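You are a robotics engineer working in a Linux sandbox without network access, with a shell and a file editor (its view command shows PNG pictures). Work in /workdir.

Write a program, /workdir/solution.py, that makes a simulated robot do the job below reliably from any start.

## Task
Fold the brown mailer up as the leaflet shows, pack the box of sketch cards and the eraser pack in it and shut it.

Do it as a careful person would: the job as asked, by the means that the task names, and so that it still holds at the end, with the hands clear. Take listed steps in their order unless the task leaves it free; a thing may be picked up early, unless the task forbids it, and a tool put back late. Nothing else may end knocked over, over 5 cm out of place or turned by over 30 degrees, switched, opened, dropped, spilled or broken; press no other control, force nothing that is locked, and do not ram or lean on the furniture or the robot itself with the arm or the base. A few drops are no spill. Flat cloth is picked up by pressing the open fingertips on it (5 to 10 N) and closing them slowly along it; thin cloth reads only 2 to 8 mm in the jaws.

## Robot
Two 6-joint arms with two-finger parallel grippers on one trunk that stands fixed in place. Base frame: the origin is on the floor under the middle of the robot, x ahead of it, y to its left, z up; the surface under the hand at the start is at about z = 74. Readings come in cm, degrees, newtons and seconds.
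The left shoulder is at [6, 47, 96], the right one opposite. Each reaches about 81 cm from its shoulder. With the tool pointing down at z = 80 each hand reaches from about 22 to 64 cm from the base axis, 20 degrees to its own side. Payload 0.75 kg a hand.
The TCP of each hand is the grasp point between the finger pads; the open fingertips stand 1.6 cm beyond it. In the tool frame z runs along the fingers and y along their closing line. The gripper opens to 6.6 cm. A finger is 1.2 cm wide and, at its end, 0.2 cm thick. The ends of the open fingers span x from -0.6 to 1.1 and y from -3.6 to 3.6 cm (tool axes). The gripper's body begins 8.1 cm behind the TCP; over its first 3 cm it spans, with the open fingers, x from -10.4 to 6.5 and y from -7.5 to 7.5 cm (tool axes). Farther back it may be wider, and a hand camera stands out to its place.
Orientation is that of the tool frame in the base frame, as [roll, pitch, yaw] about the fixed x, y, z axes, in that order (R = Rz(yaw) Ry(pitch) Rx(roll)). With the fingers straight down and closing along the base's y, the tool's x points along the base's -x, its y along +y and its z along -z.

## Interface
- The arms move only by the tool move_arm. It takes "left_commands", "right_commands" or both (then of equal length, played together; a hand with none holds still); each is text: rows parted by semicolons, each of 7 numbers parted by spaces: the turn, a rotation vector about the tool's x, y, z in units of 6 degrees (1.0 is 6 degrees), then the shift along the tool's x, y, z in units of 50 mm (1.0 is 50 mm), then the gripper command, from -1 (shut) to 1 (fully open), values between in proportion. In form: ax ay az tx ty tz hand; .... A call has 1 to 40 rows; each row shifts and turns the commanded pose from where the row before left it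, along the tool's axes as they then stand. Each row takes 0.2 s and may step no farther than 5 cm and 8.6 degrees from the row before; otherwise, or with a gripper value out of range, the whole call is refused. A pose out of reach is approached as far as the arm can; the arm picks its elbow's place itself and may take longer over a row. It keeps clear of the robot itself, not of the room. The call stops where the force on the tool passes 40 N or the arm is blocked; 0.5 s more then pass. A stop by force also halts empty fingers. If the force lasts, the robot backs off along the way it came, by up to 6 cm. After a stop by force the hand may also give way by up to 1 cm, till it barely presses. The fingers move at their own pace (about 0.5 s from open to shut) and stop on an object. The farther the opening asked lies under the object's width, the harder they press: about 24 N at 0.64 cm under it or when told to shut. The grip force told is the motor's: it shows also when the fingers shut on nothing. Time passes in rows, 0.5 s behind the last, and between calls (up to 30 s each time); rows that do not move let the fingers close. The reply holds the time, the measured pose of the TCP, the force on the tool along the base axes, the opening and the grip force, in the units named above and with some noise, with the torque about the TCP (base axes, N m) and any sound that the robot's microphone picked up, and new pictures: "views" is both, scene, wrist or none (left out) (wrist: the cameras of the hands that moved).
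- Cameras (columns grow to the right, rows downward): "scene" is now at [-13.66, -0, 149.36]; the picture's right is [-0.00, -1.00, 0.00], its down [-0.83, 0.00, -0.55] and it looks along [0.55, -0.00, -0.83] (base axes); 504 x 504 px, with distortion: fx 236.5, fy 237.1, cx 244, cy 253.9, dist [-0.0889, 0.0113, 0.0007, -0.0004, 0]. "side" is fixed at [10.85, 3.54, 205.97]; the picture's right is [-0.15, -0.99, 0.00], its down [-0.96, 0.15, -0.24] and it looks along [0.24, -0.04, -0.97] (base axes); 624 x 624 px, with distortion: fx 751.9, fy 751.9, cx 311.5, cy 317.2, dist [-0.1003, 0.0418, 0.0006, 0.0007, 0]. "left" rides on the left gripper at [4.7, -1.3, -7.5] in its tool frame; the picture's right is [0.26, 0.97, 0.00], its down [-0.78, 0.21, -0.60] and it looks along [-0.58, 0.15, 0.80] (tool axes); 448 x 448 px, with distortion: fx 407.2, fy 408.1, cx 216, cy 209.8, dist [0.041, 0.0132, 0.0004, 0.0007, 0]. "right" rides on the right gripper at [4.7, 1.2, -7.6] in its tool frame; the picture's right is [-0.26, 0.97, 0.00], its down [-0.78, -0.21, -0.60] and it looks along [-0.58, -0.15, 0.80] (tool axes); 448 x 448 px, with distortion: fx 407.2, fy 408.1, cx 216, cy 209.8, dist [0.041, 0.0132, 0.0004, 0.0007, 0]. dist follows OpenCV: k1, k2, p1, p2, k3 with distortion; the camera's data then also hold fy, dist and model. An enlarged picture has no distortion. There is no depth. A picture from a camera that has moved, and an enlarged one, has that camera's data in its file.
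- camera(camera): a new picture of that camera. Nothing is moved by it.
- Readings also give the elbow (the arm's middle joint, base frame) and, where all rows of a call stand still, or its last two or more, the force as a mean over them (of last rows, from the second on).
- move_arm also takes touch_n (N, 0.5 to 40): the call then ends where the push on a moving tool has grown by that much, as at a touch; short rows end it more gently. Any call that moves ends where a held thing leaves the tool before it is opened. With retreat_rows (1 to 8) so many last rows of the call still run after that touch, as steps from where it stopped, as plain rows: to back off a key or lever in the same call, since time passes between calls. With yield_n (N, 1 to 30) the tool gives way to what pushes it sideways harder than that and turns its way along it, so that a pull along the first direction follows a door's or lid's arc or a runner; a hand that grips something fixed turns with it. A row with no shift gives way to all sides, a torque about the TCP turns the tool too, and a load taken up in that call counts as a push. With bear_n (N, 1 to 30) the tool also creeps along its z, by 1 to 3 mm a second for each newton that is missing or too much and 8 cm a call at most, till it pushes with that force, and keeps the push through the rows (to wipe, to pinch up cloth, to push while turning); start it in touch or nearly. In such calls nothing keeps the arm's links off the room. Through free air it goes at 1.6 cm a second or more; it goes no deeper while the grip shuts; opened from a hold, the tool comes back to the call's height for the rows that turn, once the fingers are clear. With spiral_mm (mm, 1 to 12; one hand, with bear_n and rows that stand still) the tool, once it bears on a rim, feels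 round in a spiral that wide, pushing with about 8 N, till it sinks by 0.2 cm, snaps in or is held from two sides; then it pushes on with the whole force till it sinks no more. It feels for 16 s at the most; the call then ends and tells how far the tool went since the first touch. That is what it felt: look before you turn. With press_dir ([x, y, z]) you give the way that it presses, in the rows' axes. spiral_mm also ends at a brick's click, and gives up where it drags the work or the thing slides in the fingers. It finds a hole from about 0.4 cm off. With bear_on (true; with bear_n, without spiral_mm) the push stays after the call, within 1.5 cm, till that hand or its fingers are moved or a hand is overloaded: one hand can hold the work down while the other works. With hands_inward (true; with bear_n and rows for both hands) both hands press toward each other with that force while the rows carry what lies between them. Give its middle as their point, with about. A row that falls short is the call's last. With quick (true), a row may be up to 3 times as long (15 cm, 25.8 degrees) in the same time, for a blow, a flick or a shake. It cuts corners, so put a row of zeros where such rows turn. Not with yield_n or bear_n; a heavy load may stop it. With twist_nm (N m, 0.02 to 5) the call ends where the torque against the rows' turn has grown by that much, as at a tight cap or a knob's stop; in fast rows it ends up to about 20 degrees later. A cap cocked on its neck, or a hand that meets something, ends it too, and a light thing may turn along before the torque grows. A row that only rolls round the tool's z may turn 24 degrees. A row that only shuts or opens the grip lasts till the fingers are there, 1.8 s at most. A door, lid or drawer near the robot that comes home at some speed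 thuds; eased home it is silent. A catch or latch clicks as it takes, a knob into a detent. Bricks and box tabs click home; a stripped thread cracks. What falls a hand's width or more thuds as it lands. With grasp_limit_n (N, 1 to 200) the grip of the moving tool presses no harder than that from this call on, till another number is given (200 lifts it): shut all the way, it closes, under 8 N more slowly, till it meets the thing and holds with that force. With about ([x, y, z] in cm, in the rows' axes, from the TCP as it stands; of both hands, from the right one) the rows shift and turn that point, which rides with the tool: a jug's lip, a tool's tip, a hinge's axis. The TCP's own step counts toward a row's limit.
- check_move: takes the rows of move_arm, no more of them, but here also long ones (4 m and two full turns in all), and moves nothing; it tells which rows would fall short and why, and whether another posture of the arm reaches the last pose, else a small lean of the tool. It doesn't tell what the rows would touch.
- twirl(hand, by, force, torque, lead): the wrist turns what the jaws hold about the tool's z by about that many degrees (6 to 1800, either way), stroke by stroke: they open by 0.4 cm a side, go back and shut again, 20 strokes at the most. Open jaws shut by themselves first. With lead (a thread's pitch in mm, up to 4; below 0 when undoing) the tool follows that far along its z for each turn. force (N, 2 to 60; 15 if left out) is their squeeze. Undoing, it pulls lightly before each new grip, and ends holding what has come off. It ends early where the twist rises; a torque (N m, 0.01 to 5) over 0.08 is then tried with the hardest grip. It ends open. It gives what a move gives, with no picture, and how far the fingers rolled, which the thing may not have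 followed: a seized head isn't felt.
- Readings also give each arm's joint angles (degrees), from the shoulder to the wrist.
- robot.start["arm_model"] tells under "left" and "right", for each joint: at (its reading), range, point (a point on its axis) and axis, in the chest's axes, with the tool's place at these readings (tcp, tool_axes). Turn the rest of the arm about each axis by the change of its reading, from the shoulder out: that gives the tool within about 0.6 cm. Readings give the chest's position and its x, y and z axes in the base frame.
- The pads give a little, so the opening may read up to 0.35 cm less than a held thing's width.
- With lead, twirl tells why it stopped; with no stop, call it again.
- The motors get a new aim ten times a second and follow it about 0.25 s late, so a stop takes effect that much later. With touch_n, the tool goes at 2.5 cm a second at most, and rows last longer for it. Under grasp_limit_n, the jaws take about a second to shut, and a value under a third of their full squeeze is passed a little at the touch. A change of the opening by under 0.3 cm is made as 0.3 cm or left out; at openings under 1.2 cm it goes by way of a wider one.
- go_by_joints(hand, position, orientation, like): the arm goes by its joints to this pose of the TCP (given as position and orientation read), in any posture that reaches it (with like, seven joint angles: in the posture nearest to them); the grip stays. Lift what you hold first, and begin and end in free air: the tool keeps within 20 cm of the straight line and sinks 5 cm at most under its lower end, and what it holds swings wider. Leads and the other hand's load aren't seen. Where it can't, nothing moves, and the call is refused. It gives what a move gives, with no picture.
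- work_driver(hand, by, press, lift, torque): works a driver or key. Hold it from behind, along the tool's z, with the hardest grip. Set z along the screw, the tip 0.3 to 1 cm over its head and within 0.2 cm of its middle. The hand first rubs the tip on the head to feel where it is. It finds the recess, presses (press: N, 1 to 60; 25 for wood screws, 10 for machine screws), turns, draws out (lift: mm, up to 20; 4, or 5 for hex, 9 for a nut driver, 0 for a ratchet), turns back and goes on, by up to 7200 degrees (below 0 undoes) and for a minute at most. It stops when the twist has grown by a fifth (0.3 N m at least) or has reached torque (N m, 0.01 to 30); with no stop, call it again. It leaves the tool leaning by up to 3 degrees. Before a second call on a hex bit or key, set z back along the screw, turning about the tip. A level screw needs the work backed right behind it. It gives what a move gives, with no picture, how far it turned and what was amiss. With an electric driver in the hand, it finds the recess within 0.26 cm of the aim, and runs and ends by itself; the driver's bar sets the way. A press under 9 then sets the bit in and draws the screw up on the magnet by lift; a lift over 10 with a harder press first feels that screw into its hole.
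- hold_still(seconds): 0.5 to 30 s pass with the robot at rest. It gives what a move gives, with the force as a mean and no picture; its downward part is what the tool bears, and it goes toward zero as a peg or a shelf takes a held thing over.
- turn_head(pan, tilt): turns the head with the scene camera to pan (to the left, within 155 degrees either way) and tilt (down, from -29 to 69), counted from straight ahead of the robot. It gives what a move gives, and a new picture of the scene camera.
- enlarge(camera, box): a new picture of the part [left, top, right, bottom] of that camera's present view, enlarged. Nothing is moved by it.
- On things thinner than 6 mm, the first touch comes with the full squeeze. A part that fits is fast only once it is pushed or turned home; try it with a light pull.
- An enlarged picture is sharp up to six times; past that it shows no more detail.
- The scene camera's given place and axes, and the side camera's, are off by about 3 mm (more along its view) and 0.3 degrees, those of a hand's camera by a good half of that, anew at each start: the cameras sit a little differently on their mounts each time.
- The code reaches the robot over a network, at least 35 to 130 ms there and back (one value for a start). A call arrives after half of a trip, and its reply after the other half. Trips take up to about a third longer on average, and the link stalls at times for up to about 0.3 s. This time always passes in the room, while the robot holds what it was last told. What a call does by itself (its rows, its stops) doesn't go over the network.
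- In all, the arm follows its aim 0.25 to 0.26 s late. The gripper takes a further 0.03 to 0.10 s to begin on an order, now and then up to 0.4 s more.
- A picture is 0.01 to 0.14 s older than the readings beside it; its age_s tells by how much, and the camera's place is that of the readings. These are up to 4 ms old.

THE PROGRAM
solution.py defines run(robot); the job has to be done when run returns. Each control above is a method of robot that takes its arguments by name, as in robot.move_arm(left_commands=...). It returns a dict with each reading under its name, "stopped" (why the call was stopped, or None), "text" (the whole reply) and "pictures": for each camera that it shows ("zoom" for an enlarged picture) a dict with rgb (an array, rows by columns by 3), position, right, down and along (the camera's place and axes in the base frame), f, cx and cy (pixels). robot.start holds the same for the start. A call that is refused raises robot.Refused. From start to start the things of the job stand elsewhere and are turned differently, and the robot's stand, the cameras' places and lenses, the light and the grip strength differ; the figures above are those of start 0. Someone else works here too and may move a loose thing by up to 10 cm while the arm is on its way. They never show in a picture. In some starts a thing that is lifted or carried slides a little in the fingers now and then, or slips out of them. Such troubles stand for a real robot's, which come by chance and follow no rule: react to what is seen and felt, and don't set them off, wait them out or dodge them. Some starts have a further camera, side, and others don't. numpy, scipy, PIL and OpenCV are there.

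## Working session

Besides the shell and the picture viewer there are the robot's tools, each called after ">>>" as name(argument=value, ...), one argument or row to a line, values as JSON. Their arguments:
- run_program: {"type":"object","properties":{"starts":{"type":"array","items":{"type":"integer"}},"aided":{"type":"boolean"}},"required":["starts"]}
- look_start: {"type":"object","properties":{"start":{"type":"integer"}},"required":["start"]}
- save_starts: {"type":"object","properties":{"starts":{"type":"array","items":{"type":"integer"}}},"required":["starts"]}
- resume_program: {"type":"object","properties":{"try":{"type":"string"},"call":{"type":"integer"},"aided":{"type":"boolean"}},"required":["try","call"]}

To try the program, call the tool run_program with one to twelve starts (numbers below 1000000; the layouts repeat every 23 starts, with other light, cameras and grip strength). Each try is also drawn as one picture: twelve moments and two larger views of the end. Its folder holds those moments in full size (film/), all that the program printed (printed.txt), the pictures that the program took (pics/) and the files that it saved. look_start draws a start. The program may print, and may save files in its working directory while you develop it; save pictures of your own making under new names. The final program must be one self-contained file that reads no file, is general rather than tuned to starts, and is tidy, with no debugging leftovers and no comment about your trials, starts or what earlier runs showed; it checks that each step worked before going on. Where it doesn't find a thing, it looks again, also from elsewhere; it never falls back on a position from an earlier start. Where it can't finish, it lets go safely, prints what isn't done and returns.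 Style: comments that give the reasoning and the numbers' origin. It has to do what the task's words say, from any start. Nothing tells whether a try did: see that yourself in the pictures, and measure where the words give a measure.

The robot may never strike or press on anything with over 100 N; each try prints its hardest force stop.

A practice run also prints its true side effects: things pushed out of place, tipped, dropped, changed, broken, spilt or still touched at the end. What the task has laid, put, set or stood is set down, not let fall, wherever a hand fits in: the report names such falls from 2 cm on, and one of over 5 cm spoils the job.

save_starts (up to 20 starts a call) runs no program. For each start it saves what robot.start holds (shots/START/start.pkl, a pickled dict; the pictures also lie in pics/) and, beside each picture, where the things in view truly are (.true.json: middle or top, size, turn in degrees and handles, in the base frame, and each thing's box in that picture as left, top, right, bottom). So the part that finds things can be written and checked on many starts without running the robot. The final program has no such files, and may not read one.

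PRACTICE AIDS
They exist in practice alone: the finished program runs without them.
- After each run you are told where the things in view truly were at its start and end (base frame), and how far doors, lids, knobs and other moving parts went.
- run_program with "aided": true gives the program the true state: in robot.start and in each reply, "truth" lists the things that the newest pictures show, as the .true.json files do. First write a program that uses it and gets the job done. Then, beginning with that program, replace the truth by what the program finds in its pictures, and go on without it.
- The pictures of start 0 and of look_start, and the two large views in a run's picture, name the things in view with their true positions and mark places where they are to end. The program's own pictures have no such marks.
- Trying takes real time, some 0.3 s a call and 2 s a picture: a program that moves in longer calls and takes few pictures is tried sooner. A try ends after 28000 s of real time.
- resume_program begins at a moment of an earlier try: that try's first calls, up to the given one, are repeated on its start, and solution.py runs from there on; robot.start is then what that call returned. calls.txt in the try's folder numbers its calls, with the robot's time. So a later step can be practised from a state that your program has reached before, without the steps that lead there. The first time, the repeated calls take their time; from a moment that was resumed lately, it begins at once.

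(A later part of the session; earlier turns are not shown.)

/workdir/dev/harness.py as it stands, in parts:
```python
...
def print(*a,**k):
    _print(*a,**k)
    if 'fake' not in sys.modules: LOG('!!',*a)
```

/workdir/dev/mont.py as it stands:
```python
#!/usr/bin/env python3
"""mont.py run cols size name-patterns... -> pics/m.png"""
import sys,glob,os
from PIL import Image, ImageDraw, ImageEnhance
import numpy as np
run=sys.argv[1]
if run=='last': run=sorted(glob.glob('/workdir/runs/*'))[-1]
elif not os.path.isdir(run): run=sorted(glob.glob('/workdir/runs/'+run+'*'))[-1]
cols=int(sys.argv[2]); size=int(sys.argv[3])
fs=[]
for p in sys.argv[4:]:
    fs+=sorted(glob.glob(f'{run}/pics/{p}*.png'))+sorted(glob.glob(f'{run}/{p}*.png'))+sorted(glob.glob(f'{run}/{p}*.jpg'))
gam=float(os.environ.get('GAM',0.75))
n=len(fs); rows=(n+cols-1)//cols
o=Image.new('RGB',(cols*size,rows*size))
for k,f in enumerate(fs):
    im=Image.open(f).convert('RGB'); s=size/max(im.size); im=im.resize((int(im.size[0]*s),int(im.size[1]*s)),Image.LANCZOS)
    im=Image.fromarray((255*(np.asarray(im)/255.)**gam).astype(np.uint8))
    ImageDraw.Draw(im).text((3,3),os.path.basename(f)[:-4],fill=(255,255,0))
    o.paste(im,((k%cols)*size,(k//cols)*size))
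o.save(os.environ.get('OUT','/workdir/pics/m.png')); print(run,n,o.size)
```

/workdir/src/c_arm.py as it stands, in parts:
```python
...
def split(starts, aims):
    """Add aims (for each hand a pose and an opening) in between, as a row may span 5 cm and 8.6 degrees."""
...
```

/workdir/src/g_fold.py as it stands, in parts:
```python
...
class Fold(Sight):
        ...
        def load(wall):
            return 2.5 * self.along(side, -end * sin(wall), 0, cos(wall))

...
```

```bash
cd /workdir; python3 dev/mont.py 059 4 380 '*_right.png' ; ls pics/m.png
```

```text
pics/m.pngTraceback (most recent call last):
    fh = fp.fileno()
         ^^^^^^^^^
AttributeError: '_idat' object has no attribute 'fileno'

During handling of the above exception, another exception occurred:

Traceback (most recent call last):
  File "/workdir/dev/mont.py", line 21, in <module>
    o.save(os.environ.get('OUT','/workdir/pics/m.png')); print(run,n,o.size)
    ~~~~~~^^^^^^^^^^^^^^^^^^^^^^^^^^^^^^^^^^^^^^^^^^^^^
ValueError: cannot write empty image
```

View /workdir/pics/m.png

```bash
cd /workdir; cat dev/mont.py; python3 dev/mont.py 059 4 380 'pics/*_right.png'
```

```text
#!/usr/bin/env python3
"""mont.py run cols size name-patterns... -> pics/m.png"""
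import sys,glob,os
from PIL import Image, ImageDraw, ImageEnhance
import numpy as np
run=sys.argv[1]
if run=='last': run=sorted(glob.glob('/workdir/runs/*'))[-1]
elif not os.path.isdir(run): run=sorted(glob.glob('/workdir/runs/'+run+'*'))[-1]
cols=int(sys.argv[2]); size=int(sys.argv[3])
fs=[]
for p in sys.argv[4:]:
    fs+=sorted(glob.glob(f'{run}/pics/{p}*.png'))+sorted(glob.glob(f'{run}/{p}*.png'))+sorted(glob.glob(f'{run}/{p}*.jpg'))
gam=float(os.environ.get('GAM',0.75))
n=len(fs); rows=(n+cols-1)//cols
o=Image.new('RGB',(cols*size,rows*size))
for k,f in enumerate(fs):
    im=Image.open(f).convert('RGB'); s=size/max(im.size); im=im.resize((int(im.size[0]*s),int(im.size[1]*s)),Image.LANCZOS)
    im=Image.fromarray((255*(np.asarray(im)/255.)**gam).astype(np.uint8))
    ImageDraw.Draw(im).text((3,3),os.path.basename(f)[:-4],fill=(255,255,0))
    o.paste(im,((k%cols)*size,(k//cols)*size))
o.save(os.environ.get('OUT','/workdir/pics/m.png')); print(run,n,o.size)Traceback (most recent call last):
    fh = fp.fileno()
         ^^^^^^^^^
AttributeError: '_idat' object has no attribute 'fileno'

During handling of the above exception, another exception occurred:

Traceback (most recent call last):
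  File "/workdir/dev/mont.py", line 21, in <module>
    o.save(os.environ.get('OUT','/workdir/pics/m.png')); print(run,n,o.size)
    ~~~~~~^^^^^^^^^^^^^^^^^^^^^^^^^^^^^^^^^^^^^^^^^^^^^
ValueError: cannot write empty image
```

```bash
cd /workdir; python3 dev/mont.py 059 4 380 '*_right'
```

```text
/workdir/runs/059_start10 10 (1520, 1140)
```

View /workdir/pics/m.png

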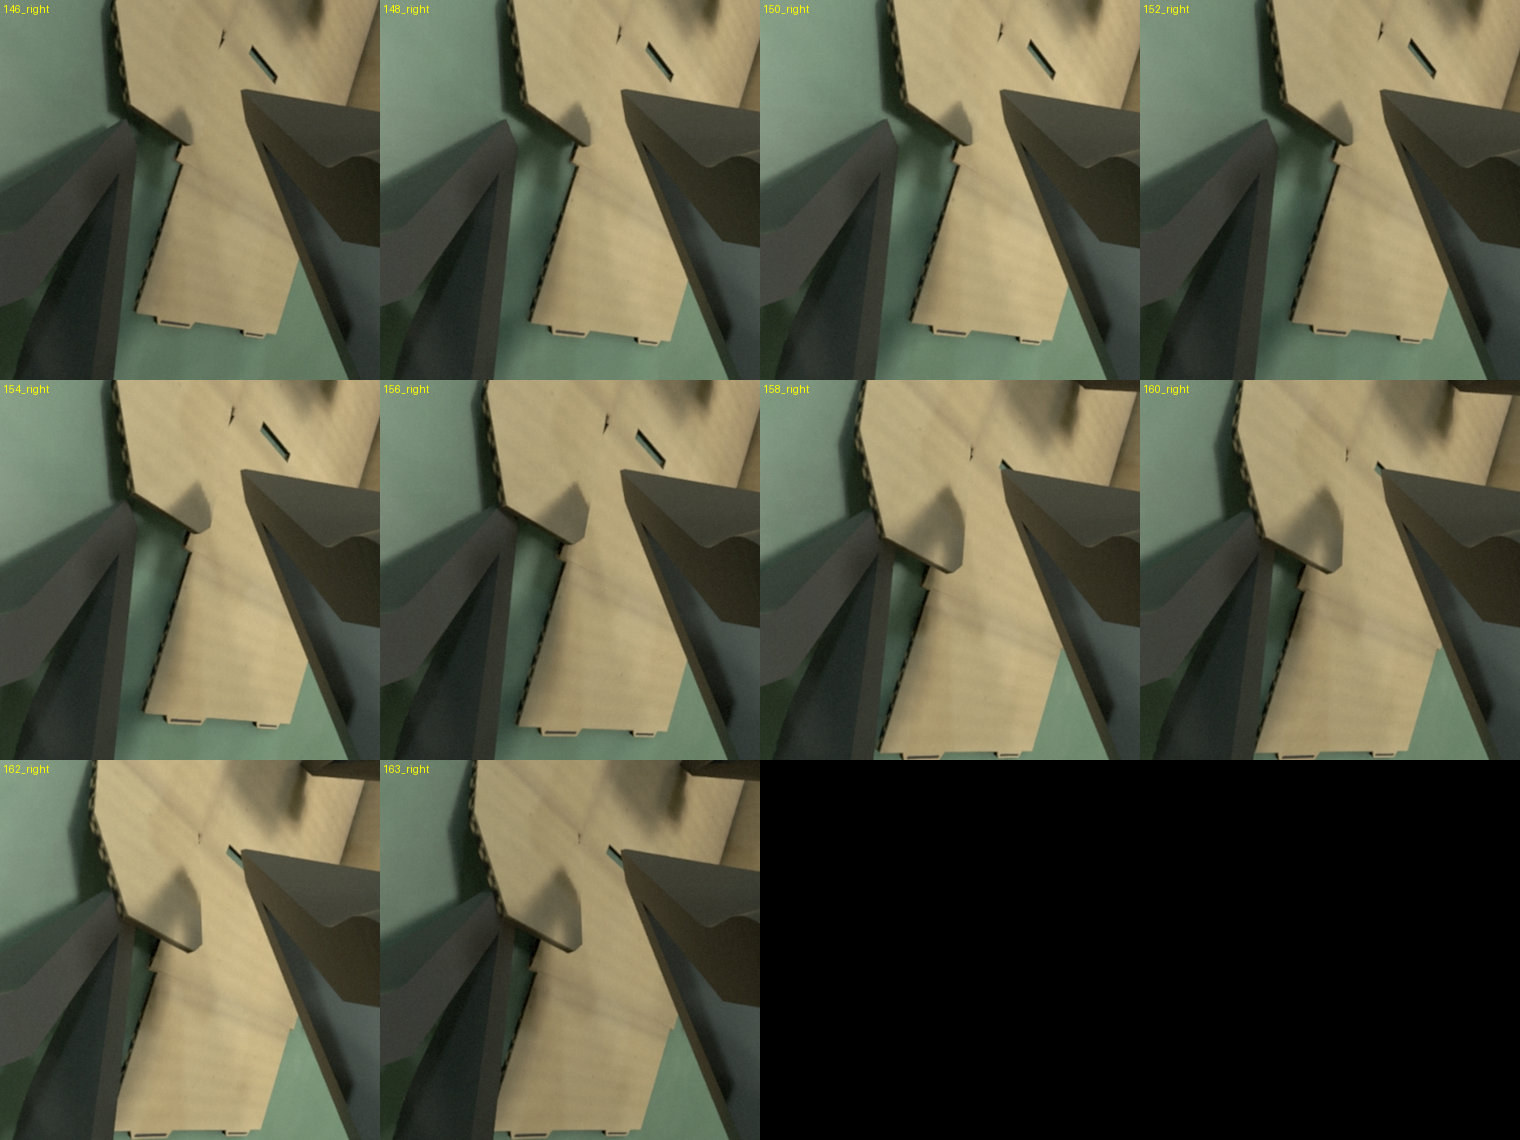

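```bash
cd /workdir; python3 - <<'EOF'
import pickle,glob
for d in sorted(glob.glob('runs/05[478]_*')):
    out=[]
    try: f=open(d+'/data2.pkl','rb')
    except: continue
    while True:
        try: r=pickle.load(f)
        except EOFError: break
        t=r['truth']
        for name in('back','front'):
            k=(name+' ear',-1)
            if r['kind']=='unmoved' and k in t and r['fresh'][k]==r['n'] and t[name]['now']<10 and t[k]['now']>1: out.append('%s %.1f/%.1f'%(name,t[k]['now'],t[name]['now']))
    print(d,out)
EOF
grep -h -A1 "raise_wall:.*<" runs/05[78]*/log.txt | grep "raise_wall" | head -0; grep -B3 -A3 "!! Looking" runs/057_start1/log.txt runs/058_start10/log.txt | cut -c1-220
```

```text
runs/057_start0 ['back 11.6/-0.0', 'front 11.7/-0.0']
runs/057_start1 ['back 11.1/-0.0', 'back 22.9/0.3', 'back 22.9/-0.0', 'back 24.9/-0.0', 'front 11.1/-0.0', 'front 7.3/0.0', 'front 16.3/0.0']
runs/057_start2 ['back 10.9/-0.0', 'back 23.0/0.5', 'back 23.3/-0.0', 'front 11.7/-0.0']
runs/057_start4 []
runs/057_start5 ['back 12.3/-0.0', 'front 12.1/-0.0']
runs/057_start7 ['back 10.5/-0.0', 'front 11.7/-0.0']
runs/058_start10 ['back 9.1/0.0', 'front 10.9/-0.0', 'front 13.1/1.1', 'front 20.0/1.0']
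runs/058_start11 ['back 10.5/-0.0', 'front 11.6/-0.0']
runs/058_start3 ['back 10.4/-0.0', 'front 10.9/-0.0']
runs/058_start4 ['back 11.0/-0.0', 'front 1.3/0.0', 'front 1.3/0.0', 'front 1.2/0.0', 'front 1.1/0.2', 'front 11.8/-0.0']
runs/058_start6 ['back 10.3/-0.0', 'front 1.2/0.1', 'front 1.1/0.1', 'front 1.1/0.1', 'front 13.0/-0.0']
runs/058_start8 ['back 8.9/-0.0', 'front 10.5/-0.0']
runs/058_start9 ['back 11.2/-0.0', 'front 11.7/-0.0']
runs/058_start10/log.txt-   keys ['stopped', 'text', 't', "right joints allow a turn about the tool's z of", 'chest position', 'chest axes', 'head pan, tilt', 'stops so far', 'stopped in row 9 (right hand)', 'truth', 'pi
runs/058_start10/log.txt-   >> stopped in row 9 (right hand): the force on the tool passed its limit at 40 N (the readings are from after the stop); the commanded pose is now the measured one
runs/058_start10/log.txt-  #115 raise_wall:1256<stand_wall | r -7.2 -14.0 1.7 lag 0.0 0.0 0.0 F 1 1 0 o3.62
runs/058_start10/log.txt:!! Looking again, as a move was cut short: stopped in row 9 (right hand): the force on the tool passed its limit at 40 N (the readings are from after the stop); the commanded pose is now the meas
runs/058_start10/log.txt-  #116 withdraw:913<stand_wall | r -7.1 -14.1 1.9 lag -0.1 0.2 -0.3 F 0 -0 2 o4.51
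runs/058_start10/log.txt-  #117 withdraw:913<stand_wall | r -9.5 -18.7 5.5 lag 0.4 0.5 0.1 F 1 2 -3 o4.62
runs/058_start10/log.txt-  #118 withdraw:913<stand_wall | r -9.3 -18.6 19.9 lag 0.1 0.5 0.1 F 0 0 -3 o4.62
```

```bash
cd /workdir; grep -h "!! \|UNMOVED" runs/05[2-8]*/log.txt | cut -c1-140 | sed 's/t=[0-9]*//' | sort | uniq -c | sort -rn | head -30; awk 'length>120{print FILENAME": "FNR": "length}' src/*.py; cat dev/dry.py | head -60
```

```text
    450 !! !! !! !! !! !! !! !! !! !! !! !! !! !! !! !! !! !! !! !! !! !! !! !! !! !! !! !! !! !! !! !! !! !! !! !! !! !! !! !! !! !! !! !! !! !! !!
     14 !! packing the box of sketch cards: the box of sketch cards was not gripped
     12 !! all done, 
      7 !! setting the eraser pack aside: the eraser pack has been moved
      6 !! setting the eraser pack aside: a finger came down on the eraser pack
      4 !! shutting the lid: the right hand did not get where it was meant to
      2 !! standing the back wall up: a hand has no hold of the board
      2 !! NOT DONE: setting the eraser pack aside
      2 !! NOT DONE: packing the box of sketch cards
      1 !! standing the front wall up: a move was cut short: stopped in row 8 (right hand): the force on the tool passed its limit at 44 N (the read
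      1 !! shutting the lid: a move was cut short: row 1 (row 1: the arm is stretched; short by 0.9 cm and 0.0 degrees)
      1 !! shutting the lid: a move was cut short: row 1 (row 1: the arm is stretched; short by 0.5 cm and 1.0 degrees)
      1 !! shutting the lid: a hand has no hold of the board
      1 !! packing the eraser pack: the eraser pack was not gripped
      1 !! folding the left ears in: the left hand did not get where it was meant to
      1 !! NOT DONE: shutting the lid
      1 !! NOT DONE: packing the eraser pack
      1 !! NOT DONE: a step did not work in 7 tries
      1 !! Looking again, as a move was cut short: stopped in row 9 (right hand): the force on the tool passed its limit at 40 N (the readings are f
      1 !! Looking again, as a move was cut short: stopped in row 6 (right hand): the held thing left the tool; the commanded pose is now the measur
      1 !! ==== stage 0
      1 !! !! ==== stage 0
      1 !! !! !! ==== stage 0
      1 !! !! !! !! ==== stage 0
      1 !! !! !! !! !! ==== stage 0
      1 !! !! !! !! !! !! ==== stage 0
      1 !! !! !! !! !! !! !! ==== stage 0
      1 !! !! !! !! !! !! !! !! ==== stage 0
      1 !! !! !! !! !! !! !! !! !! ==== stage 0
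      1 !! !! !! !! !! !! !! !! !! !! ==== stage 0
src/c_arm.py: 188: 121
src/d_vision.py: 127: 123
src/d_w_fit.py: 78: 121
src/d_w_fit.py: 153: 122
src/d_w_fit.py: 190: 127
src/e_setup.py: 82: 126
src/e_setup.py: 95: 121
src/e_setup.py: 118: 121
src/e_setup.py: 136: 123
src/f_sight.py: 34: 123
src/f_sight.py: 38: 122
src/f_sight.py: 108: 125
src/g_fold.py: 41: 121
src/g_fold.py: 102: 122
src/h_pack.py: 54: 121
src/h_pack.py: 110: 124
src/h_pack.py: 118: 127
src/h_pack.py: 134: 125
src/h_pack.py: 140: 121
src/i_lid.py: 54: 121
src/j_job.py: 78: 129
#!/usr/bin/env python3
"""dry.py <<EOF ... script using j ... EOF : runs the program's motions with ideal arms and reports tight places."""
import sys; sys.path.insert(0,'/workdir/dev'); import fake,numpy as np,cv2,traceback,pickle
G=fake.source(); globals().update({k:v for k,v in G.items() if k[0]!='_'})
NOTES=[]; SHOTS=[]; OBST={}; ONLY=[]
def noted(job,angles):
    def deco(f):
        def g(*a,**k):
            T=f(*a,**k); NOTES.append((T,angles(*a,**k))); return T
        return g
    return deco
G['noted']=noted
for n in ('S','T_','T','LOG','sync'): globals()[n]=G[n]=lambda *a,**k:None
def hand_cloud(T,o,k=3): return np.vstack([apply(P,fake.PARTS[a]['S'][::k]) for a,P in fake.part_poses(T,o).items()])
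def card_gaps(M,ang,T,o):
    F=panel_frames(ang); PP=fake.part_poses(T,o); out={}; c=apply(T,[0,0,-11])
    tips=[apply(T,[0,sg*o/2,0]) for sg in (1,-1)]
    for n in F:
        W=apply(M@F[n],fake.panel_samples(G,n)); W=W[np.linalg.norm(W-c,axis=1)<15]
        if not len(W): continue
        for a,P in PP.items():
            V=W[np.linalg.norm(W-tips[a=='f-'],axis=1)>1.7] if a[0]=='f' else W
            if len(V):
                d=fake.sd(a,P,V).min()-.125
                if d<(.1 if a[0]=='f' else 1.0): out[short(n)+'/'+(a[0] if a[0]=='f' else a)]=min(d,out.get(short(n)+'/'+a[0],9))
    return out
class DryArms(Arms):
    def __init__(s,job):
        s.job=job; s.hands=fake.hands(G); s.quiet=False; s.carrying=False
        for k,h in s.hands.items():
            A=job.parked(k); h.q_goal=h.q_read=h.inverse(A,h.at); h.opening=h.width=OPEN; h.sag=np.zeros(6)
    def play(s,rows,options):
        rows={k:[x[:2] for x in r] for k,r in rows.items()}; n=len(next(iter(rows.values()))); bad={}
        def low(key,v,i):
            if v<bad.get(key,(99,))[0]: bad[key]=(v,i)
        for i in range(n):
            for k,r in rows.items():
                h=s[k]; T,o=r[i]; q=h.inverse(T,h.q_goal); t=NAME[k][0]+':'
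                if np.abs(q-h.q_goal).max()>22: low(t+'jump',-np.abs(q-h.q_goal).max(),i)
                h.q_goal=h.q_read=q; h.opening=o; h.width=max(o,getattr(s,'held',.25))
                reach=norm(T[:3,3]-21.55*T[:3,2]-[6,k*47,96]); m=np.minimum(q-h.limits[:,0],h.limits[:,1]-q)
                if reach>57.5: low(t+'reach',58.5-reach,i)
                if m.min()<10: low(t+'limit%d'%(m.argmin()+1),m.min(),i)
                if q[4]<15: low(t+'pitch',q[4],i)
            if s.quiet or (i%2 and i<n-1): continue
            ang=dict(s.job.angles)
            for k,r in rows.items():
                if NOTES:
                    d=[norm(N[:3,3]-r[i][0][:3,3])+norm(N[:3,:3]-r[i][0][:3,:3]) for N,_ in NOTES]
                    if min(d)<1: ang.update(NOTES[int(np.argmin(d))][1])
            for k,h in s.hands.items():
                T,o=h.goal,h.opening; t=NAME[k][0]+':'
                if k in rows or ang!=s.job.angles:
                    for key,v in card_gaps(s.job.M,ang,T,o).items(): low(t+key,v,i)
                if k in rows:
                    d,a,w=fake.hand_room(T,o)
                    if d<(1.5 if w=='plate' else .8): low(t+w+'/'+a,d,i)
                    if OBST:
                        W=hand_cloud(T,o)
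                        for nm,(B,size) in OBST.items():
```

```bash
cd /workdir; ls shots; python3 - <<'EOF'
import pickle,glob,json
import numpy as np
for d in sorted(glob.glob('runs/05[78]_*')):
    n=d.split('start')[1]
    st={}
    for f in glob.glob('shots/%s/pics/*.true.json'%n)+glob.glob('shots/%s/*.true.json'%n):
        j=json.load(open(f)); j=j if isinstance(j,list) else j.get('things',j)
        for t in j: st[t['name']]=t
    f=open(d+'/data2.pkl','rb'); R=[]
    while True:
        try: R.append(pickle.load(f))
        except EOFError: break
    o=d[5:]
    for name in('brown mailer','box of sketch cards','eraser pack'):
        seq=[tuple(st[name]['centre'][:2])] if name in st else []
        for r in R:
            if name in r['truth']:
                c=tuple(r['truth'][name]['centre'][:2])
                if not seq or np.hypot(c[0]-seq[-1][0],c[1]-seq[-1][1])>1.5: seq.append(c+(r['n'],))
        o+='\n   %s %s'%(name[:6],seq[:5])
    print(o)
EOF
```

```text
0
1
10
11
2
3
4
5
6
7
8
9
057_start0
   brown  [(31.8, -3.1), (32.9, -4.7, 58), (35.5, -5.2, 100), (38.9, -5.1, 108), (47.8, -1.1, 302)]
   box of [(51.7, -25.3), (50.3, -43.5, 34), (37.3, -22.2, 251), (39.5, -7.9, 256), (47.4, -3.7, 302)]
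   eraser [(53.6, 14.7), (27.3, 27.5, 49), (37.8, 11.9, 269), (40.0, -1.6, 274), (47.7, 2.5, 302)]
057_start1
   brown  [(39.2, -14.4), (34.9, -7.2, 69), (39.1, -6.3, 142), (47.9, -2.4, 371)]
   box of [(54.5, -30.6), (48.8, -43.9, 34), (36.9, -23.4, 320), (39.3, -9.3, 325), (47.8, -5.5, 371)]
   eraser [(55.5, 4.5), (50.3, 8.9, 45), (28.0, 26.8, 58), (36.8, 10.9, 338), (39.5, -2.6, 343)]
057_start2
   brown  [(36.1, 1.2), (34.9, 0.2, 59), (40.0, 0.0, 125), (48.6, -1.6, 319)]
   box of [(46.7, -21.0), (50.5, -37.9, 34), (38.4, -17.3, 268), (40.6, -2.8, 273), (48.6, -4.3, 319)]
   eraser [(49.8, 29.0), (28.0, 33.0, 49), (38.1, 17.0, 286), (40.4, 3.5, 291), (48.3, 2.0, 319)]
057_start4
   brown  [(35.9, -5.5)]
   box of [(50.4, -34.3), (49.3, -44.1, 34)]
   eraser [(63.7, 12.1)]
057_start5
   brown  [(37.5, 9.1), (34.7, 1.3, 60), (35.7, -0.1, 92), (39.5, -0.1, 111), (48.0, -1.4, 328)]
   box of [(52.5, -27.2), (50.1, -38.2, 34), (37.7, -16.9, 277), (40.5, -2.4, 282), (47.9, -4.0, 328)]
   eraser [(61.3, 29.7), (27.8, 33.0, 49), (38.7, 17.3, 295), (40.6, 3.7, 300), (47.8, 2.1, 328)]
057_start7
   brown  [(32.3, 4.0), (33.5, 0.4, 59), (36.0, 0.0, 94), (39.3, 0.1, 102), (48.5, -1.5, 296)]
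   box of [(35.5, -26.8), (50.7, -38.1, 34), (37.6, -17.1, 245), (40.1, -2.8, 250), (48.7, -4.1, 296)]
   eraser [(50.0, 33.9), (28.3, 33.0, 49), (37.9, 16.9, 263), (39.9, 3.6, 268), (48.2, 2.2, 296)]
058_start10
   brown  [(31.1, 2.7), (32.7, -0.1, 59), (35.5, -0.1, 94), (39.3, 0.0, 101), (47.9, -1.5, 323)]
   box of [(44.0, -31.3), (50.2, -38.0, 34), (36.8, -17.3, 272), (39.2, -2.8, 277), (47.4, -4.2, 323)]
   eraser [(53.5, 23.2), (27.3, 32.8, 49), (37.7, 17.1, 290), (39.9, 3.6, 295), (48.0, 2.2, 323)]
058_start11
   brown  [(36.6, -5.9), (33.9, -0.7, 58), (38.7, 0.3, 100), (47.0, -1.3, 298)]
   box of [(54.8, -19.6), (49.5, -37.6, 34), (36.4, -16.3, 247), (38.8, -1.9, 252), (46.3, -4.1, 298)]
   eraser [(55.1, 31.8), (27.0, 33.1, 49), (36.9, 17.7, 265), (38.9, 4.3, 270), (46.3, 2.1, 298)]
058_start3
   brown  [(33.2, -1.1), (34.5, -0.3, 59), (39.1, -0.1, 110), (47.8, -2.1, 308)]
   box of [(35.2, -29.3), (49.7, -38.3, 34), (37.2, -17.3, 257), (39.5, -2.9, 262), (47.2, -4.7, 308)]
   eraser [(54.3, 23.3), (27.8, 32.9, 49), (37.9, 16.6, 275), (40.2, 3.3, 280), (47.9, 1.6, 308)]
058_start4
   brown  [(35.9, -5.5), (39.6, -5.6, 141)]
   box of [(50.4, -34.3), (49.6, -44.0, 34), (36.5, -22.6, 288), (39.4, -8.2, 293)]
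   eraser [(63.7, 12.1), (57.2, 13.5, 45), (28.3, 27.1, 59)]
058_start6
   brown  [(33.8, -2.0), (34.1, 0.2, 59), (35.6, 0.1, 83), (39.0, 0.0, 109), (47.7, -1.4, 310)]
   box of [(48.8, -25.0), (49.8, -38.2, 34), (36.1, -16.6, 259), (38.8, -2.3, 264), (47.1, -4.0, 310)]
   eraser [(29.8, 25.6), (27.0, 32.9, 49), (37.5, 17.3, 277), (39.3, 3.9, 282), (47.5, 2.2, 310)]
058_start8
   brown  [(34.0, 1.2), (35.3, -0.2, 108), (39.0, 0.1, 115), (47.7, -1.7, 313)]
   box of [(45.2, -25.2), (45.8, -27.3, 36), (50.2, -38.2, 49), (37.4, -17.2, 262), (39.5, -2.7, 267)]
   eraser [(51.1, 20.3), (27.9, 32.8, 64), (37.4, 17.3, 280), (39.6, 3.8, 285), (47.4, 2.0, 313)]
058_start9
   brown  [(31.5, -7.1), (32.9, -5.2, 59), (35.8, -5.0, 94), (39.7, -4.9, 101), (48.1, -1.5, 299)]
   box of [(50.6, -29.5), (50.4, -43.0, 34), (37.3, -22.3, 248), (39.9, -8.1, 253), (47.8, -4.2, 299)]
   eraser [(54.0, 19.8), (28.1, 28.3, 49), (38.2, 11.8, 266), (39.8, -1.6, 271), (47.6, 2.2, 299)]
```

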